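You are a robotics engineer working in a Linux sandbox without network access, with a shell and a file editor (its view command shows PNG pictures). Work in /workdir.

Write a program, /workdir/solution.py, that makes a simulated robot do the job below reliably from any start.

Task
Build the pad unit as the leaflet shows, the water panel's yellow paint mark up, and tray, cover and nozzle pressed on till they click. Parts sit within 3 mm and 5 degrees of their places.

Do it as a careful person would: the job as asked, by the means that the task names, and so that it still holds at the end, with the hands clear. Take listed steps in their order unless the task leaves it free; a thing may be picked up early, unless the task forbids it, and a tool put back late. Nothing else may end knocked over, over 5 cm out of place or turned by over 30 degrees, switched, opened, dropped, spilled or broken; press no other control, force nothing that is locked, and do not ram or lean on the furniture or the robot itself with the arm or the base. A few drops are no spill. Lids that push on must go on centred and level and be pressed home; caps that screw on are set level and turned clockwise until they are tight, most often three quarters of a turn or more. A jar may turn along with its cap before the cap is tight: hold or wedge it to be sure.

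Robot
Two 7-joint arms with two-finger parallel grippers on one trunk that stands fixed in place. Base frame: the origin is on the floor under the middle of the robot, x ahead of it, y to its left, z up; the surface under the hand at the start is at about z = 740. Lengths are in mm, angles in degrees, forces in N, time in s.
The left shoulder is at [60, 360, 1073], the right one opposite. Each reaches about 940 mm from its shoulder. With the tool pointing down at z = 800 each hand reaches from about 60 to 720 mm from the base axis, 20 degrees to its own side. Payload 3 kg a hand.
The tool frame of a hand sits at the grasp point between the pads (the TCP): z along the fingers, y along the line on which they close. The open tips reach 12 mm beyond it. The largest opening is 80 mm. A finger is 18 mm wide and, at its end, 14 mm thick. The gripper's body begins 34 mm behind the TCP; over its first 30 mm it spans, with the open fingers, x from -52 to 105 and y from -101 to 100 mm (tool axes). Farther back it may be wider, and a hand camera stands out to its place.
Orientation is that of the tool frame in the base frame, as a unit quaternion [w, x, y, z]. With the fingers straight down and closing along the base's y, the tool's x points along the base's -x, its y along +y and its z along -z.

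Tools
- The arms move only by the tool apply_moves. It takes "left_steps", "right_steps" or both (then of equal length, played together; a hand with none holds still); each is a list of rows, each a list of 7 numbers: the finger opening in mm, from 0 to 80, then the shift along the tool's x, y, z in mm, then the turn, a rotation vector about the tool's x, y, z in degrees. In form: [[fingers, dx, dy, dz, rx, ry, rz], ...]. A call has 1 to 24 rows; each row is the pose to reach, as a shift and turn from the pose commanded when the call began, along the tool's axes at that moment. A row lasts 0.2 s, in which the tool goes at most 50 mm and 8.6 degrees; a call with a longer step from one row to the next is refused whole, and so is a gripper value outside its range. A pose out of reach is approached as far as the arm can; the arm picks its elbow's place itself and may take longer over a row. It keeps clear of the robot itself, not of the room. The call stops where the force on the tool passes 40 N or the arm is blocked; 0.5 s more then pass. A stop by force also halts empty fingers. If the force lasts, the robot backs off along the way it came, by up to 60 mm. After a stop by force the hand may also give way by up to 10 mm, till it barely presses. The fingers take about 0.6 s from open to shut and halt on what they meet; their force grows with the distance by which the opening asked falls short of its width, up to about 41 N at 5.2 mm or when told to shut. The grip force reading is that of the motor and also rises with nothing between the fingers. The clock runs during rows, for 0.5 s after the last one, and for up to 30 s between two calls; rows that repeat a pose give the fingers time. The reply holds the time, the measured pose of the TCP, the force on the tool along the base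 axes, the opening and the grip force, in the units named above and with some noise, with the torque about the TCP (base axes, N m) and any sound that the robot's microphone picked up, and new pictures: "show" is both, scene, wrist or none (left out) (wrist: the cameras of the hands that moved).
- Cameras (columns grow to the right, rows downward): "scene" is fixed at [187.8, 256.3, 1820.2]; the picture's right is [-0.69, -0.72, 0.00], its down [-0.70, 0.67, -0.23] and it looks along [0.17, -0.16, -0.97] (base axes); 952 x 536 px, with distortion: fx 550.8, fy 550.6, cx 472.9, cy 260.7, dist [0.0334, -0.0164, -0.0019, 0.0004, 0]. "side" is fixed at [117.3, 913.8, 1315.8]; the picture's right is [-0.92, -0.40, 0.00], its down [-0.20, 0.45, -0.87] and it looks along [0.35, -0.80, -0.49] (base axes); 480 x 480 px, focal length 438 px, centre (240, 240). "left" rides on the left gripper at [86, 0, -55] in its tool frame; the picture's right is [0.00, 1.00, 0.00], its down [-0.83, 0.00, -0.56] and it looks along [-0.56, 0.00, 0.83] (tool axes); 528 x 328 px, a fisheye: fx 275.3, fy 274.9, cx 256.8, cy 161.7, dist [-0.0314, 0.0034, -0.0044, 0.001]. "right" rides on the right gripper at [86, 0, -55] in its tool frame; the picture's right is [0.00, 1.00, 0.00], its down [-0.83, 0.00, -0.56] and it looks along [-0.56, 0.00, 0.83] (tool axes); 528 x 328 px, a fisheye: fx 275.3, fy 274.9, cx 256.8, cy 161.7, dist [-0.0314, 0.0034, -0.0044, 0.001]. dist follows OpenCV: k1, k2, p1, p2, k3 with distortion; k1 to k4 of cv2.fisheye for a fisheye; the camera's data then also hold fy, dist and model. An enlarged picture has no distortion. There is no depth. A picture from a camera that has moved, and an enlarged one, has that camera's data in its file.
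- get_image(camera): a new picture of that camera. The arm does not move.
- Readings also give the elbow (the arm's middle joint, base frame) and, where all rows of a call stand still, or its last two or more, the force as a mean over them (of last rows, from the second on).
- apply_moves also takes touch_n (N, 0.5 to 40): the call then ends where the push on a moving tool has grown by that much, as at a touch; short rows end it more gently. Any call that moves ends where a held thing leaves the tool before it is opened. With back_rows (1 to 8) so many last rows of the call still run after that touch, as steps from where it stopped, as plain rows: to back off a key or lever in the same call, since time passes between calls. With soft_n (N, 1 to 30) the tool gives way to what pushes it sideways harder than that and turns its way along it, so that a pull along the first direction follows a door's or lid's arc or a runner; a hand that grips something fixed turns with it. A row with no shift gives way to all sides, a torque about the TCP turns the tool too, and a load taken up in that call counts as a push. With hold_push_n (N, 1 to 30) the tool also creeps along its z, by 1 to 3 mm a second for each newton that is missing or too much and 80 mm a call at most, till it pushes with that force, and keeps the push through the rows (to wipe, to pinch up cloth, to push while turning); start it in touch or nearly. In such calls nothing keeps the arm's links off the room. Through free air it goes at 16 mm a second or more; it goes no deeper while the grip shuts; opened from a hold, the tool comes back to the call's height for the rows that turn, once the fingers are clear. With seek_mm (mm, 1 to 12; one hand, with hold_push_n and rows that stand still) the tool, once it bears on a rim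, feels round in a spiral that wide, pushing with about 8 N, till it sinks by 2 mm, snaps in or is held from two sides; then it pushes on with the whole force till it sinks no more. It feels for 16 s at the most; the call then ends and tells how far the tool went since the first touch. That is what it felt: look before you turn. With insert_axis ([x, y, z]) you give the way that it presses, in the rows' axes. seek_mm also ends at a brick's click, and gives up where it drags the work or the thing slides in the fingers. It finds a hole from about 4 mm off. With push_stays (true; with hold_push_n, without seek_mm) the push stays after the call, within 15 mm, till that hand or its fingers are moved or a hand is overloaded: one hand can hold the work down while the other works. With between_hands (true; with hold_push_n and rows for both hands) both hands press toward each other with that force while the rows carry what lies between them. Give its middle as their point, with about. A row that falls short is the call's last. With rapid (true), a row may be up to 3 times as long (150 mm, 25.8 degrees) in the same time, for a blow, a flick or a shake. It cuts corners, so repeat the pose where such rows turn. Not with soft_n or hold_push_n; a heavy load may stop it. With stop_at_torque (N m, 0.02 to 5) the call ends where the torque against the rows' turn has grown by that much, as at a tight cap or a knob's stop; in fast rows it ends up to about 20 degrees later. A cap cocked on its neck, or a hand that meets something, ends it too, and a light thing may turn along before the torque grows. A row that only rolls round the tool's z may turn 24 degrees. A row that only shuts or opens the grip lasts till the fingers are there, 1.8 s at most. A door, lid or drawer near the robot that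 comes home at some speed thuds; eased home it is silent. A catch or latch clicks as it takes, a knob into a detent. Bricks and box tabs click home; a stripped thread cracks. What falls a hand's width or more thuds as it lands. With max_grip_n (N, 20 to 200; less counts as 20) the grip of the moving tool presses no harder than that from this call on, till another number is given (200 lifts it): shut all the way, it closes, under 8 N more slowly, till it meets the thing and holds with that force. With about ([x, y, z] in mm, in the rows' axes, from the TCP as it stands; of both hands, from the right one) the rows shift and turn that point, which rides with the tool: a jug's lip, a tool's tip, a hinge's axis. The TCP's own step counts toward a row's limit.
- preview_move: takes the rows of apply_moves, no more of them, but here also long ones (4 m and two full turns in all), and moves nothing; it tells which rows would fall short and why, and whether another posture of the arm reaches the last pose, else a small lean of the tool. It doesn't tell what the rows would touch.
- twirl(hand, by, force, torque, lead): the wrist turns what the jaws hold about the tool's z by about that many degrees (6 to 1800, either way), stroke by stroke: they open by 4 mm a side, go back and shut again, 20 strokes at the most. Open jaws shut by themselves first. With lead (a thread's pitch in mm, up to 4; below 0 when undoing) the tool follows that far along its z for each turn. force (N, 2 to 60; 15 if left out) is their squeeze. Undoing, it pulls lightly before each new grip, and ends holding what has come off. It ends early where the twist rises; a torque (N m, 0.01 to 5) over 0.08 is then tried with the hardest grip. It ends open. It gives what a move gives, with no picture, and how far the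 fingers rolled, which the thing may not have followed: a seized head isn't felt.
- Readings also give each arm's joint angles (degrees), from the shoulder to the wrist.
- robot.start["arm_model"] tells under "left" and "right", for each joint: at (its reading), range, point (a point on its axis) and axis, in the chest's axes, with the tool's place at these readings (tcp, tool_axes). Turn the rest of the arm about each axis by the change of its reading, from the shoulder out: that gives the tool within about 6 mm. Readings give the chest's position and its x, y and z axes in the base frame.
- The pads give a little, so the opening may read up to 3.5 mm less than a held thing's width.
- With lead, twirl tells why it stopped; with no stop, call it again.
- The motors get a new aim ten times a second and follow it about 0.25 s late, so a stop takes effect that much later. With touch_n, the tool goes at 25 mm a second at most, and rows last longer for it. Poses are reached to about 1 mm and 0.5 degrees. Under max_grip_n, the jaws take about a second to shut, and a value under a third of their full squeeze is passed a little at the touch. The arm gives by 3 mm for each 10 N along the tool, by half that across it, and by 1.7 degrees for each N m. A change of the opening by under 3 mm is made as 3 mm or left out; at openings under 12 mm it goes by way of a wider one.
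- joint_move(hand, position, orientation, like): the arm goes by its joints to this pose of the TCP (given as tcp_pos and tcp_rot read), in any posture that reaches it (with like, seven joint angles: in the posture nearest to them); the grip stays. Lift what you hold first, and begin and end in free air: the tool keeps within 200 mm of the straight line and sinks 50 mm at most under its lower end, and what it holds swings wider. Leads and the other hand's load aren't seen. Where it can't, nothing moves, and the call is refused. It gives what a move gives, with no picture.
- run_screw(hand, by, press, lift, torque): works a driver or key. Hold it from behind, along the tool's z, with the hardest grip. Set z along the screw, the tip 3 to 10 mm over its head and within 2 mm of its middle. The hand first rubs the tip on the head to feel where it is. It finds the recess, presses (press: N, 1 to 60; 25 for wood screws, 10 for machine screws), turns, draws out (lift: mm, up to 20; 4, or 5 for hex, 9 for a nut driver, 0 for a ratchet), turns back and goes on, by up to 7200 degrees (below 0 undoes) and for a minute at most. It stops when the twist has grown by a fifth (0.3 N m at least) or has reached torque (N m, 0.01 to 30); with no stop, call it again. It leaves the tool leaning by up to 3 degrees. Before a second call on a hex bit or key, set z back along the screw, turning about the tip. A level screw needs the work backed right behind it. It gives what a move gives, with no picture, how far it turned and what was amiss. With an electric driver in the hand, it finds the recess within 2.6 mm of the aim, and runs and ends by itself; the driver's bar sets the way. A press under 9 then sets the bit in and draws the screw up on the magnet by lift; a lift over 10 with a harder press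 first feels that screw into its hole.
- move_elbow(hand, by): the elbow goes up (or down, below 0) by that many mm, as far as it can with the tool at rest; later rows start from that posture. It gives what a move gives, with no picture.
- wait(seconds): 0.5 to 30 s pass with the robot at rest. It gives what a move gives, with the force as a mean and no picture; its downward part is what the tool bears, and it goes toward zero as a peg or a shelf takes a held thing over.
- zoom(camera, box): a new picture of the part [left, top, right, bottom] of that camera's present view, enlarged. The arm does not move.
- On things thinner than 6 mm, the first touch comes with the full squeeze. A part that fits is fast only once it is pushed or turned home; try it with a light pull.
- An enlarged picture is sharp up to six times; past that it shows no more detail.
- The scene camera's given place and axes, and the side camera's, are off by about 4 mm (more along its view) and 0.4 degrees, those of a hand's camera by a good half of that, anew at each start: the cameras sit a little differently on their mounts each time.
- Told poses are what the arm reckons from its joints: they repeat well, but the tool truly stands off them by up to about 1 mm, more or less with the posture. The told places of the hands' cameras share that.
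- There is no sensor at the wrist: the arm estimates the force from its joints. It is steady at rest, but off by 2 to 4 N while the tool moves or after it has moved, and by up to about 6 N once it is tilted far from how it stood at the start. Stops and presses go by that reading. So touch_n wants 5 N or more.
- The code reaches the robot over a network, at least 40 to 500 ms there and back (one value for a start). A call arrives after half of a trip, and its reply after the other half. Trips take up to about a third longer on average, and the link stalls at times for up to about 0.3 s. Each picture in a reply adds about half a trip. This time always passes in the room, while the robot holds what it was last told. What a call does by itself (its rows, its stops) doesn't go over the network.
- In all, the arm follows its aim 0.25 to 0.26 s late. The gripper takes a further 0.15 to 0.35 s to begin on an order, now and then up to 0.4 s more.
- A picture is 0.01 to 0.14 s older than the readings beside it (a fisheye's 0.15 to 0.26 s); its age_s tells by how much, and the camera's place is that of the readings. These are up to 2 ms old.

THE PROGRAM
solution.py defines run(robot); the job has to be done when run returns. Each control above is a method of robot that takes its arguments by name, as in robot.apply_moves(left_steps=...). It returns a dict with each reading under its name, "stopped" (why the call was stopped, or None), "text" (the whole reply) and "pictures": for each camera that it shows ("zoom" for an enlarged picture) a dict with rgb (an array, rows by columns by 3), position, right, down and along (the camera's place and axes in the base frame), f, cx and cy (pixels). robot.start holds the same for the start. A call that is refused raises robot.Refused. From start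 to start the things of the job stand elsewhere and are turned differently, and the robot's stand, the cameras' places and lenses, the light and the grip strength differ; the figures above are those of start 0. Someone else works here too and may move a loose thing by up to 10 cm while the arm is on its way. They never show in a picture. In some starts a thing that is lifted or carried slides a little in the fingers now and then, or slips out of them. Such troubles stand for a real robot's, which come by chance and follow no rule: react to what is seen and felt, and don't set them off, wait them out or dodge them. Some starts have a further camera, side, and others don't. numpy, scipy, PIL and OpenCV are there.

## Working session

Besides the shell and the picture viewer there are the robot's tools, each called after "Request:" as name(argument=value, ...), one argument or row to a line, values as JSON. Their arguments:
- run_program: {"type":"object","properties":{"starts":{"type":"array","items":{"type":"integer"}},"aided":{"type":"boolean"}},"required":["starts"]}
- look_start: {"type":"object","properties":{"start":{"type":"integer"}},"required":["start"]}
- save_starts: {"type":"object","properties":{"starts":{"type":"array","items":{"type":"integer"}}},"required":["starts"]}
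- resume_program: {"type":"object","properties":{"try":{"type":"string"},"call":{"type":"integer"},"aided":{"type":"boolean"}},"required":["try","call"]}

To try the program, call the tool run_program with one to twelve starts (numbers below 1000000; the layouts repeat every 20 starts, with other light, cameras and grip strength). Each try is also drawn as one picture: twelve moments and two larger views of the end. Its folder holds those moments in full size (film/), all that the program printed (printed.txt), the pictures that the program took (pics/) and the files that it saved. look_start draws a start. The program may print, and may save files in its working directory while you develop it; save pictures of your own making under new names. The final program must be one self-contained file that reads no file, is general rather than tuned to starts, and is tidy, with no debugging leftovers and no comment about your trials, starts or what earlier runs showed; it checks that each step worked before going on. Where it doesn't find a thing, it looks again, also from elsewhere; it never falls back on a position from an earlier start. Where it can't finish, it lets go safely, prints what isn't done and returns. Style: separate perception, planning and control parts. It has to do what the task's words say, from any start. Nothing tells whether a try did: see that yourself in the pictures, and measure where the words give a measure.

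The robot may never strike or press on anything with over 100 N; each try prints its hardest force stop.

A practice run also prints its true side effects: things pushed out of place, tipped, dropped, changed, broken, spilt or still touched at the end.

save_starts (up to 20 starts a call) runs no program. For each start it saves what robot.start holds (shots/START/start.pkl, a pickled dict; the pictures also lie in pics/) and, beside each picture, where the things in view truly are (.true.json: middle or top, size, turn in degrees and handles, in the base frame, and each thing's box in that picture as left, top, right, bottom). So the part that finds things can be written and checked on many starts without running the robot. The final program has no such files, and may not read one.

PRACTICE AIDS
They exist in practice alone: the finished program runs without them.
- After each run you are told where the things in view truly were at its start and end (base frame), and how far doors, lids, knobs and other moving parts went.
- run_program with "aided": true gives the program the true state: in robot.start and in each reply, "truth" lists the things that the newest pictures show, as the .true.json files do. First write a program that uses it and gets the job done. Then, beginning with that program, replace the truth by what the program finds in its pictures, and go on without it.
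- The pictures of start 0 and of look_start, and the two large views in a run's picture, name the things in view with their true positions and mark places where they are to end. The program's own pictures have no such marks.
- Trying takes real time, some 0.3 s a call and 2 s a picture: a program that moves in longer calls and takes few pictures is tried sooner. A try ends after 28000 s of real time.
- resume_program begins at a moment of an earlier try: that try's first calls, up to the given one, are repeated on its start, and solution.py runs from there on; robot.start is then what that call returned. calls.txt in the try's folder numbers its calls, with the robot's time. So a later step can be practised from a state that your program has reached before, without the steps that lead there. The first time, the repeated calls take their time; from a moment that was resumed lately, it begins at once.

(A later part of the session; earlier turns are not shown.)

```bash
cd /workdir && cat src/00_head.py src/10_geometry.py src/25_robot.py src/28_outline.py
```

```text
"""Builds the pad unit in the leaflet's order: strainer, frame, water panel, tray, cover, nozzle.

The file holds, in this order: geometry, the models of the kit and the robot, perception,
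planning, control, and the steps of the job.
"""

import heapq
import itertools
from dataclasses import dataclass, field, replace

import cv2
import numpy as np
from scipy import ndimage
from scipy.spatial.transform import Rotation


class Trouble(Exception):
    """Something did not go as it should; the step is begun afresh."""


class Refusal(Trouble):
    """The robot refused a call, and nothing has moved."""


# ==================================================================================================
# Geometry. Poses are 4 x 4 matrices, lengths are in mm and angles in degrees.
# ==================================================================================================

X, Y, Z = np.eye(3)


def unit(v):
    v = np.asarray(v, float)
    return v / np.maximum(np.linalg.norm(v, axis=-1, keepdims=True), 1e-9)


def pose(position=(0, 0, 0), rotation=np.eye(3)):
    T = np.eye(4)
    T[:3, :3], T[:3, 3] = rotation, position
    return T


def shift(x=0.0, y=0.0, z=0.0):
    return pose((x, y, z))


def turn(axis, angle):
    return pose(rotation=Rotation.from_rotvec(unit(axis) * np.radians(angle)).as_matrix())


def axes(z, y):
    """The turn that has this z axis, and its y axis as near to y as can be."""
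    z = unit(z)
    y = unit(y - z * np.dot(y, z))
    return pose(rotation=np.column_stack([np.cross(y, z), y, z]))


def inv(T):
    return pose(-T[:3, :3].T @ T[:3, 3], T[:3, :3].T)


def apply(T, points):
    return np.asarray(points, float) @ T[:3, :3].T + T[:3, 3]


def twist(T):
    """The shift and the rotation vector of a pose, as six numbers."""
    return np.r_[T[:3, 3], Rotation.from_matrix(T[:3, :3]).as_rotvec(degrees=True)]


def from_twist(v):
    return pose(v[:3], Rotation.from_rotvec(v[3:], degrees=True).as_matrix())


def apart(A, B):
    """The distance and the angle between two poses."""
    v = twist(inv(A) @ B)
    return np.linalg.norm(v[:3]), np.linalg.norm(v[3:])


def between(A, B, fraction):
    return A @ from_twist(twist(inv(A) @ B) * fraction)


def angle_between(a, b):
    return np.degrees(np.arccos(np.clip(unit(a) @ unit(b), -1, 1)))


def direction(heading, elevation=0.0):
    h, e = np.radians([heading, elevation])
    return np.array([np.cos(h) * np.cos(e), np.sin(h) * np.cos(e), np.sin(e)])


def span(limits):
    """A pair of limits; a single number stands for minus and plus that."""
    return np.array(sorted(limits) if np.ndim(limits) else (-limits, limits), float)


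class Solids:
    """A set of boxes, each given by the pose of its middle and half its three lengths."""

    def __init__(self, poses=(), half=()):
        self.poses = np.reshape(poses, (-1, 4, 4))
        self.half = np.reshape(half, (-1, 3))

    def __add__(self, other):
        return Solids(np.r_[self.poses, other.poses], np.r_[self.half, other.half])

    def at(self, T):
        return Solids(T @ self.poses, self.half)

    def mirrored(self, *normals):
        """These boxes together with their mirror images."""
        solids = self
        for normal in normals:
            flip = pose(rotation=np.eye(3) - 2 * np.outer(normal, normal))
            solids = solids + Solids(flip @ solids.poses @ flip, solids.half)
        return solids

    def _local(self, points):
        """The points' coordinates in each box's axes, by axis, box and point."""
        ways = self.poses[:, :3, :3].transpose(2, 0, 1)
        return ways @ points.T - (ways * self.poses[:, :3, 3]).sum(2, keepdims=True)

    def distances(self, points):
        """How far each point (columns) lies outside each box (rows)."""
        out = np.abs(self._local(points)) - self.half.T[..., None]
        return np.sqrt((np.maximum(out, 0) ** 2).sum(0)) + np.minimum(out.max(0), 0)

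    def clearance(self, moving, poses, enough):
        """The gap to the moving boxes at each of their poses, by separating axes, up to `enough`."""
        if len(poses) > 200:
            return np.concatenate([self.clearance(moving, poses[i:i + 200], enough) for i in range(0, len(poses), 200)])
        placed = (np.asarray(poses)[:, None] @ moving.poses).reshape(-1, 4, 4)
        half = np.tile(moving.half, (len(poses), 1))
        a, b = np.nonzero(self.distances(placed[:, :3, 3]) - np.linalg.norm(half, axis=1) < enough)
        own, other = self.poses[a, :3, :3].swapaxes(1, 2), placed[b, :3, :3].swapaxes(1, 2)
        offset = placed[b, :3, 3] - self.poses[a, :3, 3]
        crossed = np.cross(own[:, :, None], other[:, None]).reshape(-1, 9, 3) + 1e-7 * own[:, :1]
        ways = unit(np.concatenate([own, other, crossed, offset[:, None]], 1))
        gaps = (np.abs(ways @ offset[..., None])
                - np.abs(ways @ own.swapaxes(1, 2)) @ self.half[a, :, None]
                - np.abs(ways @ other.swapaxes(1, 2)) @ half[b, :, None]).max((1, 2))
        least = np.full(len(poses), float(enough))
        np.minimum.at(least, b // len(moving.half), gaps)
        return least

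    def hide(self, eye, points, skin=0.7):
        """Which of these points lie behind or inside a box, seen from the eye."""
        start = self._local(eye[None])
        way = self._local(points) - start
        way[np.abs(way) < 1e-9] = 1e-9
        half = np.maximum(self.half - skin, 0.1).T[..., None]
        a, b = (-half - start) / way, (half - start) / way
        enter, leave = np.minimum(a, b).max(0), np.maximum(a, b).min(0)
        return ((enter < leave) & (enter > 0) & (enter < 1)).any(0)


def box(x, y, z):
    limits = np.array([span(x), span(y), span(z)])
    return Solids(pose(limits.mean(1)), (limits[:, 1] - limits[:, 0]) / 2)


def cylinder(radius, z):
    """An upright cylinder, as four boxes that make up an octagon."""
    bar = box(0.96 * radius, 0.4 * radius, z)
    return sum((bar.at(turn(Z, angle)) for angle in (45, 90, 135)), bar)


# ==================================================================================================
# The model of the robot
# ==================================================================================================

DOWN = axes(-Z, Y)
CAMERA_MOUNT = shift(86, 0, -55) @ axes((-0.5628, 0, 0.8266), np.array([-0.8266, 0, -0.5628]))
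FINGER_TIP = 12.0
GRIPPER_BODY = (box(22, 102, (-150, -34)) + box(33, 40, (-108, -70)) + cylinder(46, (-150, -108))
                + box((-53, -30), 17, (-80, -43))
                + box((75, 110), 13, (-81, -46)) + box((30, 80), 6, (-112, -66)))
ROBOT_STAND = (box((-250, 200), 520, (0, 745)) + box((-250, -80), 80, (0, 2000))
               + box((-90, 150), (260, 460), (740, 1130)).mirrored(Y))


def gripper_solids(opening):
    finger = box(9, (0, 14), (-8, FINGER_TIP)) + box(10, (3, 20), (-21, -8)) + box(11, (6, 26), (-34, -21))
    return GRIPPER_BODY + finger.at(shift(y=opening / 2)).mirrored(Y)


def closing_solids(opening):
    """The gripper, with the room that its fingers sweep as they close."""
    return gripper_solids(opening) + box(9, opening / 2, (-8, FINGER_TIP))


class Arm:
    """The kinematics of one arm. Each method works on many postures at once."""

    EASY = np.array([0, 0, 0, 115, 0, 70, 0.0])
    RADII = np.array([70, 70, 70, 85, 60, 60, 50, 40, 42, 54, 54, 50, 48, 48, 48.0])

    def __init__(self, start, name):
        model = start["arm_model"][name]
        chest = pose(start["chest position"], np.array(start["chest axes"]).T)
        self.at = np.array(model["at"])
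        self.low, self.high = np.array(model["range"]).T
        self.points = apply(chest, model["point"])
        self.axes = unit(model["axis"]) @ chest[:3, :3].T
        self.tool = chest @ pose(model["tcp"]) @ axes(model["tool_axes"][2], np.array(model["tool_axes"][1]))
        self.cross = np.cross(np.eye(3)[None], self.axes[:, None])
        self.middle = np.r_[self.EASY[:6], (self.low[6] + self.high[6]) / 2]

    def forward(self, q):
        """The tool's pose, and a point on each joint's axis with that axis."""
        angle = np.radians(q - self.at)[..., None, None]
        turns = np.eye(3) + np.sin(angle) * self.cross + (1 - np.cos(angle)) * (self.cross @ self.cross)
        links = np.tile(np.eye(4), (len(q), 7, 1, 1))
        links[..., :3, :3] = turns
        links[..., :3, 3] = self.points - (turns @ self.points[..., None])[..., 0]
        for joint in range(1, 7):
            links[:, joint] = links[:, joint - 1] @ links[:, joint]
        points = (links[..., :3, :3] @ self.points[..., None])[..., 0] + links[..., :3, 3]
        return links[:, 6] @ self.tool, points, (links[..., :3, :3] @ self.axes[..., None])[..., 0]

    def margin(self, q):
        """How far the joints are from their limits; a stretched elbow counts as one."""
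        return np.minimum(np.minimum(q - self.low, self.high - q).min(1), q[:, 3] - 35)

    def strain(self, q):
        """How contorted the postures are."""
        return (((q - self.middle) / [150, 90, 70, 120, 110, 70, 170]) ** 2).sum(1)

    def solve(self, targets, seeds, rounds=12, easy=False):
        """Postures that reach the targets, and their margins (-90 where there is none).

        They are the nearest to the seeds, as the robot finds them on a straight move, or, if
        `easy`, those with the elbow on top."""
        q = np.array(np.broadcast_to(seeds, (len(targets), 7)), float)
        for left in range(rounds, -1, -1):
            tool, points, ways = self.forward(q)
            turns = targets[:, :3, :3] @ tool[:, :3, :3].swapaxes(1, 2)
            error = np.c_[(targets - tool)[:, :3, 3] / 300, Rotation.from_matrix(turns).as_rotvec()]
            if not left:
                break
            J = np.concatenate([np.cross(ways, tool[:, None, :3, 3] - points) / 300, ways], 2).swapaxes(1, 2)
            inverse = np.linalg.solve(J @ J.swapaxes(1, 2) + 5e-4 * np.eye(6), J).swapaxes(1, 2)
            pull = np.zeros_like(q)
            if easy and left > 6:
                pull[:, 2] = -0.7 * np.radians(q[:, 2])
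            step = np.degrees(pull + (inverse @ (error[..., None] - J @ pull[..., None]))[..., 0])
            q += step * np.minimum(1, 20 / np.abs(step).max(1, keepdims=True).clip(1e-9))
            if easy:
                q[:, 6] = (q[:, 6] - self.middle[6] + 180) % 360 - 180 + self.middle[6]
            q[:, :6] = q[:, :6].clip(self.low[:6], self.high[:6])
        return q, np.where(np.linalg.norm(error, axis=1) < 0.003, self.margin(q), -90.0)

    def swivelled(self, q, angle):
        """The postures with the elbow swung round the line from the shoulder to the wrist."""
        points, sense = self.forward(q)[1], np.sign(self.axes[0, 2])
        swing = Rotation.from_rotvec(unit(points[:, 4] - points[:, 1]) * angle, degrees=True)
        shoulder = Rotation.from_euler("ZYZ", q[:, :3] * [sense, 1, sense], degrees=True)
        one = (swing * shoulder).as_euler("ZYZ", degrees=True) * [sense, 1, sense]
        other = (one * [1, -1, 1] + [360, 180, 360]) % 360 - 180
        return np.c_[np.where(np.abs(one[:, 2:]) < 90, one, other), q[:, 3:]]

    def balls(self, q):
        """The middles of the balls, of sizes RADII, that cover the arm's links."""
        tool, points, ways = self.forward(q)
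        shoulder, elbow, wrist = points[:, 1], points[:, 3], points[:, 4]
        along = ways[:, 4] * np.sign((ways[:, 4] * (wrist - elbow)).sum(1, keepdims=True))
        upper = [shoulder + (points[:, 2] - shoulder) * share for share in (0, 0.35, 0.7)]
        lower = [wrist - along * back - ways[:, 5] * aside
                 for back, aside in ((330, 0), (260, 0), (200, 40), (140, 70), (70, 80), (0, 70), (0, 15), (0, -15))]
        head = [tool[:, :3, 3] - tool[:, :3, 2] * back for back in (155, 200, 245)]
        return np.stack(upper + [elbow] + lower + head, 1)


# ==================================================================================================
# Outlines: the edges by which a thing is known in a picture, cut into short pieces
# ==================================================================================================

PIECE_POINTS = 12
ALONG_PIECE = np.linspace(0, 1, PIECE_POINTS)


def straight(a, b, longest=18.0):
    """A straight edge, as an array by piece, point and coordinate."""
    a, b = np.array(a, float), np.array(b, float)
    count = int(np.ceil(np.linalg.norm(b - a) / longest))
    return a + (b - a) * ((np.arange(count)[:, None] + 0.05 + 0.9 * ALONG_PIECE) / count)[..., None]


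def circle(radius, z, x=0.0, y=0.0, count=10):
    angle = 2 * np.pi * (np.arange(count)[:, None] + 0.05 + 0.9 * ALONG_PIECE) / count
    return np.stack([x + radius * np.cos(angle), y + radius * np.sin(angle), z + 0 * angle], 2)


def mirrored(edges, *normals):
    for normal in normals:
        edges = edges + [edge * (1 - 2 * normal) for edge in edges]
    return edges


def box_edges(solids, longest=18.0):
    """The edges of a body that is put together from boxes, without its smooth seams."""
    edges, corners = [], np.array([(1, 1), (1, -1), (-1, -1), (-1, 1)])
    for T, half, axis, corner in ((T, half, axis, corner) for T, half in zip(solids.poses, solids.half)
                                  for axis in np.flatnonzero(half > 2.5) for corner in corners):
        across = np.delete(np.eye(3), axis, 0)
        middle, end = corner @ across * half, np.eye(3)[axis] * half
        edge = apply(T, straight(middle - end, middle + end, longest))
        around = edge[:, [0, -1], None] + 0.3 * corners @ across @ T[:3, :3].T
        filled = (solids.distances(around.reshape(-1, 3)).min(0) < 0).reshape(-1, 2, 4).sum(2)
        edges.append(edge[(filled % 2 == 1).all(1)])
    return [edge for edge in edges if len(edge)]


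class Outline:
    """`body` is what blocks the view, `barrels` are round stretches (radius, from z, to z), and
    `tone` tells whether the thing is darker (-1) or lighter (1) than what is usually behind it."""

    def __init__(self, body, edges, barrels=(), tone=0, ragged=False):
        self.body, self.edges, self.barrels, self.tone, self.ragged = body, edges, barrels, tone, ragged

    def pieces(self, eye):
        """All pieces as seen from a point in the thing's own axes, and the edge that each is on."""
        edges = list(self.edges)
        for (radius, low, high), side in itertools.product(self.barrels, (-1, 1)):
            angle = np.arctan2(eye[1], eye[0]) + side * np.arccos(min(radius / np.hypot(*eye[:2]), 1))
            x, y = radius * np.cos(angle), radius * np.sin(angle)
            edges.append(straight((x, y, low), (x, y, high), 8))
        return np.concatenate(edges), np.repeat(np.arange(len(edges)), [len(edge) for edge in edges])
```

```bash
cd /workdir && cat src/29_shapes.py src/30_kit.py
```

```text
def base_outline():
    post = (box(28, (110, 137.5), (4, 48)) + box(36, (137.5, 145.5), (4, 105))
            + box((30, 36), (121.5, 137.5), (4, 105)).mirrored(X)).mirrored(Y)
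    pan = box(49, 157, (0, 4)) + box((47, 50), 158, (0, 35)).mirrored(X) + box(48, (157, 160), (0, 35)).mirrored(Y)
    rim = (mirrored([straight((x, -148, z), (x, 148, z)) for x, z in ((50, 34), (47, 34), (50, 1))], X)
           + mirrored([straight((-38, y, z), (38, y, z)) for y, z in ((160, 34), (157, 34))], Y))
    drain = [circle(24, 14), circle(20.5, 14), circle(11, 6)]
    return Outline(pan + post, box_edges(post) + rim + drain)


def strainer_outline():
    return Outline(cylinder(18.6, (0, 24)), [circle(19, 23.7), circle(15.8, 24), circle(18, 0.5)], [(18.6, 3, 23)])


def frame_outline():
    leg = box((26, 28.5), (120.7, 133), (0, 285)).mirrored(X) + box(26, (131, 133), (0, 285))
    trough = box((26, 28.5), 120.7, (0, 22.5)).mirrored(X) + box(26, 131, (0, 2))
    body = leg.mirrored(Y) + trough
    return Outline(body + cylinder(7.5, (-21, 0)), box_edges(body), [(7.5, -21, -10)], tone=-1)


def panel_outline():
    body = box(20.5, 126.5, 123)
    return Outline(body, box_edges(body, 45), ragged=True)


def tray_outline():
    body = (box((20.8, 22.3), 127, (-50, 0)).mirrored(X) + box(20.8, (125.5, 127), (-50, 0)).mirrored(Y)
            + box(20.8, 125.5, (-35, -33)) + box((-35.5, -22.3), 113, (-4, -2))
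            + box((22.3, 35.5), (4.5, 113), (-4, -2)).mirrored(Y) + box(16.5, (127, 132), (-4, -2)).mirrored(Y))
    tubes = [circle(8.5, -25, 0, y, 6) for y in (-105, -63, -21, 21, 63, 105)]
    return Outline(body, box_edges(body) + tubes, tone=-1)


def cover_outline():
    body = box(23, 127, (-20, -18)) + box(20, 122, (-27, -20)) + cylinder(13, (-18, 0))
    plate = (mirrored([straight((23, -122, z), (23, 122, z)) for z in (-18, -20)], X)
             + mirrored([straight((-18, 127, z), (18, 127, z)) for z in (-18, -20)], Y))
    return Outline(body, plate + [circle(13, 0), circle(7, 0), circle(13, -18)], [(13, -17, -1)], tone=1)


def nozzle_outline():
    body = cylinder(5.2, (-16, 0)) + cylinder(10.3, (0, 11)) + cylinder(8.2, (11, 25.5)) + cylinder(7.2, (25.5, 30))
    rings = [circle(radius, z, count=8) for radius, z in ((5.2, -16), (10.5, 0), (10.5, 11), (8.2, 25.5), (7.2, 30))]
    return Outline(body, rings, [(5.25, -15, 0), (10.6, 0.5, 10.5), (8.25, 11, 25), (7.25, 26, 29.5)])


# ==================================================================================================
# The model of the kit. Each part's own axes are those that it has in the finished unit: z up,
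# y along the base, x to the base's far side.
# ==================================================================================================

BOARD_TOP = 752.0
BASE_ON_BOARD = shift(60, -45)
BOARD_SIZE = np.array([170.0, 420.0])
BOARD_FIXTURES = (box(52, (21, 34), (0, 30)).mirrored(Y).at(shift(0, -360))
                  + cylinder(12.5, (0, 18)).at(shift(-20, -265))
                  + box((30, 62), (135, 172), (0, 12)).mirrored(X, Y).at(BASE_ON_BOARD))
# The bench, and the room beyond the board's edges, which is left to whatever stands there.
KEEP_OUT = (box((-250, 900), 1200, (-100, -12)) + box((190, 900), 1200, (0, 265))
            + box((460, 900), 1200, (0, 1200)) + box((30, 900), (-1200, -432), (0, 145)))


@dataclass
class Grasp:
    tool: np.ndarray      # the tool's pose in the part's axes
    width: float
    opening: float
    cost: float = 0.0
    aside: float = 0.0    # the wide open hand stands off by this, and one finger draws the part in

    def stance(self, taking):
        """The tool's pose in the part's axes and the opening, on taking the part or leaving it."""
        if taking and self.aside:
            return self.tool @ shift(y=self.aside), 80
        return self.tool, self.opening


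@dataclass(eq=False)
class Part:
    name: str
    solids: Solids
    outline: Outline
    resting: np.ndarray = field(default_factory=pose)   # how it lies on the board
    seat: np.ndarray = field(default_factory=pose)      # its place in the base's axes
    turns: tuple = (0,)           # the turns about z that leave it the same
    depth: float = 0.0            # how far above its seat it first meets the unit
    clicks: bool = False
    grasps: list = ()             # to mount it
    spare_grasps: list = ()       # only to move it to where there is more room
    second_grasps: list = ()      # for the other hand, where one cannot take it all the way
    pushes: list = ()             # to press it home with the fingertips


def grasp_family(point, approach, closing, width, play, tilts=(0,), cost=0.0, flipped=0.0):
    """Grasps at a point, tilted about the closing line; `flipped` prices the camera's other side."""
    straight = pose(point) @ axes(approach, closing)
    return [Grasp(straight @ turn(Y, tilt) @ turn(Z, flip), width, min(width + 2 * play, 80),
                  cost + abs(tilt) / 15 + extra)
            for tilt in tilts for flip, extra in ((0, 0), (180, flipped)) if extra is not None]


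def base_part():
    pan = box(50, 160, (0, 4)) + box((47, 50), 160, (0, 35)).mirrored(X) + box(50, (157, 160), (0, 35)).mirrored(Y)
    post = (box(36, (110, 145.5), (0, 48)) + box(36, (137.5, 145.5), (0, 105))
            + box((30, 36), (121.5, 145.5), (0, 105)).mirrored(X))
    return Part("base", pan + post.mirrored(Y), base_outline(), turns=(0, 180))


def strainer_part():
    tilts = (0, -12, 12, -20, 20, -28, 28)
    grasps = [grasp for aside, play in ((0, 8), (0, 4), (-4, 4), (4, 4))
              for grasp in grasp_family((aside, 0, 24), -Z, Y, 38, play, tilts, abs(aside) / 3 + (8 - play) / 4, None)]
    spare = []
    for forward in (0, -2, 2):
        spare += grasp_family((2 * forward, 0, 24), -Z, Y, 38, 4, range(-45, 46, 5), abs(forward) / 3, None)
        for side in (-1, 1):
            by_wall = grasp_family((forward, 16 * side, 23), -Z, Y, 5, 3, range(-25, 26, 5), 1 + abs(forward) / 3, None)
            spare += by_wall + [replace(grasp, aside=31 * side, cost=grasp.cost + 1) for grasp in by_wall]
    return Part("strainer", cylinder(19, (0, 24)), strainer_outline(), seat=shift(z=6), turns=tuple(range(0, 360, 10)), depth=9,
                grasps=grasps, spare_grasps=spare)


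def frame_part():
    leg = box(28.5, (131, 135), (0, 287)) + box((26.5, 28.5), (120.7, 133), (0, 285)).mirrored(X)
    solids = leg.mirrored(Y) + box(28.5, 133, (0, 22.5)) + box(9, 9, (-21, 0))
    grasps = [grasp for side in (-1, 1)
              for grasp in grasp_family((-23, side * 127.5, 112), X, -Y, 12.3, 14, (0, -15, 15), flipped=1.0)]
    return Part("frame", solids, frame_outline(), shift(z=28.5) @ turn(Y, 90), shift(z=48), depth=58, grasps=grasps,
                spare_grasps=grasps)


def panel_part():
    grasps = grasp_family((0, -106.5, 60), Y, X, 41, 14, flipped=2.0)
    second = [grasp for along in (0, -35, 35, -70, 70)
              for grasp in grasp_family((0, along, 113), -Z, X, 41, 12, (0, -12, 12, -22, 22), cost=abs(along) / 35)]
    return Part("panel", box(20.5, 126.5, 123), panel_outline(), shift(z=126.5) @ axes(-X, -Z), shift(z=186), (0, 180), depth=274,
                grasps=grasps, second_grasps=second)


def tray_part():
    solids = box(22.3, 127, (-50, 0)) + box(35.5, 113, (-2, 0)) + box(16.5, 132, (-2, 0))
    across = [grasp for along in (-20, 20) for grasp in grasp_family((0, along, 1), -Z, X, 70.5, 5, (0, -12, 12))]
    by_wall = [grasp for side, along in itertools.product((-28, 28), (-20, 20))
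               for grasp in grasp_family((side, along, 1), -Z, X, 15, 4, (0, -12, 12))]
    return Part("tray", solids, tray_outline(), shift(z=50), shift(z=338), depth=49, clicks=True, grasps=across,
                spare_grasps=by_wall, pushes=grasp_family((0, 18, FINGER_TIP), -Z, X, 44, 0, (0, -12, 12)))


def cover_part():
    solids = box(23, 127, (-20, -18)) + box(20, 122, (-27, -20)) + cylinder(13, (-18, 0))
    grasps = [grasp for angle in (0, 90, 45, -45)
              for grasp in grasp_family((0, 0, -1), -Z, direction(angle), 26, 9, (0, -12, 12), cost=abs(angle) / 60)]
    pushes = [grasp for angle in (0, 90)
              for grasp in grasp_family((0, 0, FINGER_TIP), -Z, direction(angle), 0, 0, (0, -12, 12))]
    return Part("cover", solids, cover_outline(), shift(z=27), shift(z=358), (0, 180), depth=8, clicks=True, grasps=grasps,
                spare_grasps=grasps, pushes=pushes)


def nozzle_part():
    solids = cylinder(5.2, (-16, 0)) + cylinder(10.5, (0, 11)) + cylinder(8.2, (11, 30))
    grasps = [grasp for (tilt, height), play in itertools.product(((0, 3), (12, 4.5), (22, 5.5)), (7, 3.5))
              for grasp in grasp_family((height, 0, 22), -X, Y, 16.5, play, (-tilt,), (7 - play) / 4, flipped=3.0)]
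    slants = [(np.array([0, np.cos(a), np.sin(a)]), max(22.0, 46 * abs(np.sin(a)) + 14 * abs(np.cos(a))))
              for a in np.radians([0, -15, 15, -30, 30, -45, 45, -75, 75, 90])]
    spare = [grasp for (closing, width), tilt, forward, height
             in itertools.product(slants, range(-50, 51, 5), (0, -4, 4), (3, 6))
             for grasp in grasp_family((height + min(abs(tilt) / 8, 2), 0, 7) + forward * np.cross(X, closing), -X,
                                       closing, round(width), 4, (tilt,),
                                       3 * abs(closing[1] * closing[2]) + (abs(forward) + height - 3) / 6)]
    pushes = [grasp for angle in (0, 90)
              for grasp in grasp_family((0, 0, 30 + FINGER_TIP), -Z, direction(angle), 0, 0, (0, -12, 12))]
    return Part("nozzle", solids, nozzle_outline(), shift(z=10) @ axes(-X, Y), shift(z=358), tuple(range(0, 360, 60)), depth=16,
                clicks=True, grasps=grasps, spare_grasps=spare, pushes=pushes)


BASE, STRAINER, FRAME, PANEL = base_part(), strainer_part(), frame_part(), panel_part()
TRAY, COVER, NOZZLE = tray_part(), cover_part(), nozzle_part()
ORDER = (STRAINER, FRAME, PANEL, TRAY, COVER, NOZZLE)
SUPPORT = {STRAINER: BASE, FRAME: BASE, PANEL: FRAME, TRAY: FRAME, COVER: TRAY, NOZZLE: COVER}
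```

```bash
cd /workdir && cat src/38_world.py src/42_fit.py
```

```text
# ==================================================================================================
# Perception: what is believed
# ==================================================================================================

def spread(mm, degrees):
    """The covariance of a pose; each of the two is one number or three, in the pose's own axes."""
    return np.diag(np.r_[np.broadcast_to(mm, 3), np.broadcast_to(degrees, 3)].astype(float) ** 2)


def adjoint(T):
    """Takes a small motion in the axes of T to the axes in which T is given."""
    R, lever = T[:3, :3], np.cross(np.eye(3), T[:3, 3])
    return np.block([[R, np.radians(1) * lever @ R], [np.zeros((3, 3)), R]])


class World:
    """The poses of parts, hands and cameras, with the covariance of all their errors together.

    A thing may ride on a carrier: a part or a camera on a hand, a hand on its told pose. What one
    picture shows of two things thus tells how they stand to each other, whatever the camera's error."""

    def __init__(self):
        self.local, self.carrier, self.slot = {}, {}, {}
        self.covariance = np.zeros((0, 0))
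        self.mounted = []

    def __contains__(self, key):
        return key in self.local

    def __getitem__(self, key):
        carrier = self.carrier.get(key)
        return self.local[key] if carrier is None else self[carrier] @ self.local[key]

    def copy(self):
        other = World()
        other.take_over(self)
        return other

    def take_over(self, other):
        for name, value in vars(other).items():
            setattr(self, name, value.copy())

    def place(self, key, T, covariance, carrier=None):
        """Starts afresh with a thing; T is its pose on its carrier."""
        if key not in self.slot:
            self.slot[key] = slice(len(self.covariance), len(self.covariance) + 6)
            self.covariance = np.pad(self.covariance, (0, 6))
        own = self.slot[key]
        self.covariance[own], self.covariance[:, own] = 0, 0
        self.covariance[own, own] = covariance
        self.local[key], self.carrier[key] = T, carrier

    def forget(self, key):
        self.local.pop(key, None)
        self.carrier.pop(key, None)

    def in_own_axes(self, key, covariance, frame):
        """A covariance that is given about another frame, for the thing's own axes."""
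        change = adjoint(inv(self[key]) @ frame)
        return change @ covariance @ change.T

    def loosen(self, key, covariance, frame=None):
        """Allows for the thing having moved a little."""
        own = self.slot[key]
        self.covariance[own, own] += covariance if frame is None else self.in_own_axes(key, covariance, frame)

    def fade(self, key, kept, covariance):
        """Keeps only a share of what is known of an error whose covariance is otherwise as given."""
        own = self.slot[key]
        self.local[key] = between(pose(), self.local[key], kept)
        self.covariance[own] *= kept
        self.covariance[:, own] *= kept
        self.covariance[own, own] += (1 - kept ** 2) * covariance

    def carry(self, key, carrier):
        """Hands a thing over to another carrier, or with None sets it down, where it is."""
        T, own, moves = self[key], self.slot[key], np.eye(len(self.covariance))
        for holder, sign in ((self.carrier[key], 1), (carrier, -1)):
            if holder is not None:
                moves[own, self.slot[holder]] += sign * adjoint(inv(T) @ self[holder])
        self.covariance = moves @ self.covariance @ moves.T
        self.local[key], self.carrier[key] = T if carrier is None else inv(self[carrier]) @ T, carrier

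    def correct(self, change):
        for key, own in self.slot.items():
            if key in self:
                self.local[key] = self.local[key] @ from_twist(change[own])

    def slopes(self, key, points, ways):
        """How far points of a thing move along the given ways with each of the errors."""
        slopes = np.zeros((len(points), len(self.covariance)))
        while key in self.slot:
            T = self[key]
            levers = np.radians(np.cross(points - T[:3, 3], ways))
            slopes[:, self.slot[key]] = np.c_[ways @ T[:3, :3], levers @ T[:3, :3]]
            key = self.carrier[key]
        return slopes

    def offset_slopes(self, key, other, points):
        """The slopes of where these points of one thing are relative to another, along x, y and z."""
        points, ways = np.repeat(points, 3, 0), np.tile(np.eye(3), (len(points), 1))
        return self.slopes(key, points, ways) - self.slopes(other, points, ways)

    def doubt(self, key, other, points):
        """The largest standard deviations along x, y and z of these points, relative to another thing."""
        slopes = self.offset_slopes(key, other, points)
        return np.sqrt((slopes @ self.covariance * slopes).sum(1)).reshape(-1, 3).max(0)

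    @property
    def parts(self):
        return [part for part in (BASE, *ORDER) if part in self]

    @property
    def board(self):
        return self[BASE] @ inv(BASE_ON_BOARD)

    def seat(self, part):
        """Where the part belongs, as the part that bears it stands now."""
        support = SUPPORT[part]
        return self[support] @ inv(support.seat) @ part.seat if support in self.mounted else self[BASE] @ part.seat

    def solids(self, without=()):
        things = (part.solids.at(self[part]) for part in self.parts if part not in without)
        return sum(things, BOARD_FIXTURES.at(self.board))


# ==================================================================================================
# Perception: fitting outlines to pictures
# ==================================================================================================

PEAKS = 5             # how many edges are kept along each search line
REACH = 32            # steps to each side along a search line
MODEL_ERROR = 0.25    # how well the outlines' measures are known


class Picture:
    """An enlarged, hence undistorted, picture, and the robot's body as it stood in it."""

    def __init__(self, data, camera, screens):
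        self.rgb, self.camera, self.screens = data["rgb"], camera, screens
        self.f, self.centre = data["f"], np.array([data["cx"], data["cy"]])
        self.size = np.array(self.rgb.shape[1::-1])
        self.logs = np.log(self.rgb.astype(np.float32) + 16)

    def project(self, view, points):
        local = (points - view[:3, 3]) @ view[:3, :3]
        return local[..., :2] / np.maximum(local[..., 2:], 1e-3) * self.f + self.centre

    def shows(self, pixels, margin=0):
        return ((pixels >= margin) & (pixels <= self.size - 1 - margin)).all(-1)

    def smoothed(self, step):
        return cv2.GaussianBlur(self.logs, (0, 0), 0.75 * step)

    def roughness(self, scale):
        """How much fine pattern there is about each pixel, at `scale` pixels to the millimetre."""
        grey = cv2.GaussianBlur(self.logs.mean(2), (0, 0), max(0.7, 0.25 * scale))
        slope = np.hypot(*np.gradient(grey)) * max(1.0, 0.35 * scale)
        return cv2.GaussianBlur(np.clip(slope / 0.045 - 0.25, 0, 1), (0, 0), max(1.2, 1.1 * scale))[..., None]


def look_up(image, pixels):
    grid = pixels.reshape(len(pixels), -1, 2).astype(np.float32)
    values = cv2.remap(image, grid, None, cv2.INTER_LINEAR, borderMode=cv2.BORDER_REPLICATE)
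    return values.reshape(*pixels.shape[:-1], -1)


def visible_pieces(world, part, eye, screens):
    """The pieces of a part's outline that can be seen from the eye, the edge that each is on, and
    the side (1 or -1) on which the part lies where a piece is on its silhouette."""
    outline, T = part.outline, world[part]
    pieces, edge = outline.pieces(apply(inv(T), eye))
    pieces, body = apply(T, pieces), outline.body.at(T)
    middle = pieces[:, PIECE_POINTS // 2]
    aside = unit(np.cross(middle - eye, pieces[:, -1] - pieces[:, 0]))
    covered = [body.hide(eye, 2 * (middle + way * aside) - eye, 0).astype(int) for way in (1.2, -1.2)]
    side = covered[0] - covered[1]
    others = sum((other.outline.body.at(world[other]) for other in world.parts if other is not part), body + screens)
    seen = np.flatnonzero(side != 0 if outline.ragged else side == side)
    hidden = others.hide(eye, pieces[seen][:, [0, PIECE_POINTS // 2, -1]].reshape(-1, 3)).reshape(-1, 3)
    seen = seen[~hidden.any(1)]
    return pieces[seen], edge[seen], side[seen]


@dataclass
class Readings:
    """For each piece of outline: what edges lie across it, and how it would move with each error."""

    slopes: np.ndarray       # pixels across the piece for each error of the world
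    peaks: np.ndarray        # where the edges lie, in pixels from the piece
    strengths: np.ndarray
    clutter: np.ndarray      # how much edge strength there is to a pixel of search line
    width: np.ndarray        # how closely the true edge is expected
    chance: np.ndarray       # that it shows at all
    weight: np.ndarray       # less than 1, since the pieces of one edge share their errors
    owner: np.ndarray
    debug: np.ndarray  #D

    @staticmethod
    def joined(several):
        return Readings(*(np.concatenate(columns) for columns in zip(*(vars(one).values() for one in several))))

    def odds(self, moved, width, rows=slice(None)):
        """For pieces moved so far, how well each edge explains them, against none doing so."""
        off = (self.peaks[rows] - moved[..., None]) / width[..., None]
        scale = self.chance[rows] / (1 - self.chance[rows]) / (2.5 * width * self.clutter[rows])
        return self.strengths[rows] * scale[..., None] * np.exp(-0.5 * off ** 2)


def read_edges(world, picture, part, covariance):
    """Searches across each visible piece of the part's outline, as far as the covariance asks."""
    view, outline = world[picture.camera], part.outline
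    pieces, edge, side = visible_pieces(world, part, view[:3, 3], picture.screens)
    pixels = picture.project(view, pieces)
    length = np.linalg.norm(pixels[:, -1] - pixels[:, 0], axis=1)
    normals = unit(np.gradient(pixels, axis=1))[..., ::-1] * [-1, 1]
    middle, normal = pixels[:, PIECE_POINTS // 2], normals[:, PIECE_POINTS // 2]
    usable = picture.shows(pixels, 3).all(1) & (length > 3)
    offsets = middle[None] - middle[:, None]
    crowded = ((np.abs(normal @ normal.T) > 0.97) & (np.abs((offsets * normal[:, None]).sum(2)) < 2.5) & usable
               & (np.linalg.norm(offsets, axis=2) < 0.7 * length[:, None] + 2.5) & (edge != edge[:, None])).any(1)
    keep = usable & ((side != 0) | ~crowded)
    if keep.sum() < 3:
        return None
    points, pixels, normals, normal, edge, side, length = (
        values[keep] for values in (pieces[:, PIECE_POINTS // 2], pixels, normals, normal, edge, side, length))

    local = apply(inv(view), points)
    scale = picture.f / local[:, 2]
    ways = np.c_[normal, -(normal * local[:, :2]).sum(1) / local[:, 2]] * scale[:, None] @ view[:3, :3].T
    slopes = world.slopes(part, points, ways) - world.slopes(picture.camera, points, ways)
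    reach = 3 * np.sqrt((slopes @ covariance * slopes).sum(1)) + 5
    step = max(1.0, np.percentile(reach, 80) / REACH, np.median(scale) * (0.5 if outline.ragged else 0.15))

    lines = pixels[:, None] + step * np.arange(-REACH - 1, REACH + 2)[:, None, None] * normals[:, None]
    if outline.ragged:
        profile = look_up(picture.roughness(np.median(scale)), lines).mean(2)
        response = (profile[:, 2:, 0] - profile[:, :-2, 0]).clip(*np.where(side > 0, [[0], [9]], [[-9], [0]])[..., None])
        response = np.abs(response) / step * max(1.2, 1.1 * np.median(scale)) * 0.3
    else:
        profile = look_up(picture.smoothed(step), lines).mean(2)
        change = (profile[:, 2:] - profile[:, :-2]) / 2
        response = np.sqrt((change ** 2).mean(2))
        response *= np.where(change.mean(2) * (side * outline.tone)[:, None] < 0, 0.3, 1)
    before, here, after = response[:, :-2], response[:, 1:-1], response[:, 2:]
    floor = np.maximum(0.008, 2.5 * np.percentile(response, 25, axis=1, keepdims=True))
    strength = np.where((here > before) & (here >= after) & (here > floor), here / (here + 0.05), 0)
    place = step * (np.arange(1 - REACH, REACH) + 0.5 * (before - after) / np.minimum(before - 2 * here + after, -1e-9))
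    near = np.abs(np.arange(1 - REACH, REACH) * step) < np.maximum(reach, 10 * step)[:, None]
    best = np.argsort(-strength * near, axis=1)[:, :PEAKS]
    clutter = ((strength * near).sum(1) + 0.6) / near.sum(1) / step
    width = np.hypot(0.45 * step, scale * (1.2 if outline.ragged else MODEL_ERROR))
    weight = np.bincount(edge)[edge] ** -0.5 * np.minimum(length / 12, 1) * np.where(side != 0, 1, 0.5)
    return Readings(slopes, np.take_along_axis(np.where(strength > 0, place, 0), best, 1),
                    np.take_along_axis(strength * near, best, 1), clutter, width, np.where(side != 0, 0.85, 0.55),
                    weight, np.full(len(edge), part),
                    np.c_[edge, side, pixels[:, 0], pixels[:, -1], normal, ways @ world[part][:3, :3], apply(inv(world[part]), points)],  #D
                    )


def sample_matches(readings, covariance, random, count=400):
    """Likely errors, found by matching piece after piece in many ways at once (a particle filter)."""
    errors, covariance, weights = np.zeros((count, len(covariance))), covariance.copy(), np.ones(count)
    promise = readings.strengths.max(1) * readings.chance / readings.clutter * readings.weight ** 0.5
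    for row in np.argsort(-promise * random.uniform(0.3, 1, len(promise)))[:150]:
        gain = covariance @ readings.slopes[row]
        variance = gain @ readings.slopes[row] + (1.5 * readings.width[row]) ** 2
        moved = errors @ readings.slopes[row]
        odds = np.c_[readings.odds(moved, np.sqrt(variance), row), np.ones(count)].cumsum(1)
        choice = (odds < random.uniform(0, odds[:, -1])[:, None]).sum(1)
        surprise = np.where(choice < PEAKS, readings.peaks[row, choice % PEAKS] - moved,
                            random.normal(0, np.sqrt(variance), count))
        errors += np.outer(surprise, gain / variance)
        covariance -= np.outer(gain, gain / variance)
        weights *= odds[:, -1] ** 0.5
        weights /= weights.sum()
        if (weights ** 2).sum() > 2.5 / count:
            errors, weights = errors[random.choice(count, count, p=weights)], np.ones(count)
    return errors[random.choice(count, 6, p=weights / weights.sum())]


def polish(readings, covariance, so_far, error):
    """The nearest best error by reweighted least squares, its covariance and its score.

    The readings were taken with the error `so_far` already allowed for."""
    slopes = readings.slopes
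    for blur in (1.6, 1.3, 1, 1, 1, 1):
        odds = readings.odds(slopes @ (error - so_far), blur * readings.width)
        total = odds.sum(1)
        target = (odds * readings.peaks).sum(1) / np.maximum(total, 1e-12) + slopes @ so_far
        weighted = slopes.T * (total / (1 + total) * readings.weight / readings.width ** 2)
        shrink = np.linalg.inv(np.eye(len(covariance)) + covariance @ weighted @ slopes)
        error = shrink @ covariance @ weighted @ target
    surprise = error @ weighted @ (target - slopes @ error)
    return error, shrink @ covariance, readings.weight @ np.log1p(total) - surprise / 2, total


def fit(world, pictures, parts):
    """The world as it is in the light of these pictures, and the share of each part's edges found."""
    error, covariance, random = np.zeros(len(world.covariance)), world.covariance, np.random.default_rng(0)
    trial, support = world.copy(), dict.fromkeys(parts, 0.0)
    for search in (True, True, False):
        found = [read_edges(trial, picture, part, covariance) for picture in pictures for part in parts]
        if not any(found):
            break
        readings = Readings.joined(filter(None, found))
        starts = [error, *(error + sample_matches(readings, covariance, random) if search else ())]
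        error, left, _, odds = max((polish(readings, world.covariance, error, start) for start in starts),
                                   key=lambda result: result[2])
        covariance = 4 * left + 0.03 * covariance
        trial = world.copy()
        trial.correct(error)
        trial.covariance = (left + left.T) / 2
        for part in parts:
            own = readings.owner == part
            share = readings.weight[own] * readings.chance[own]
            support[part] = share @ (odds / (1 + odds))[own] / (share.sum() + 0.5)
        DEV['fit'] = (found, readings, odds)  #D
    return trial, support
```

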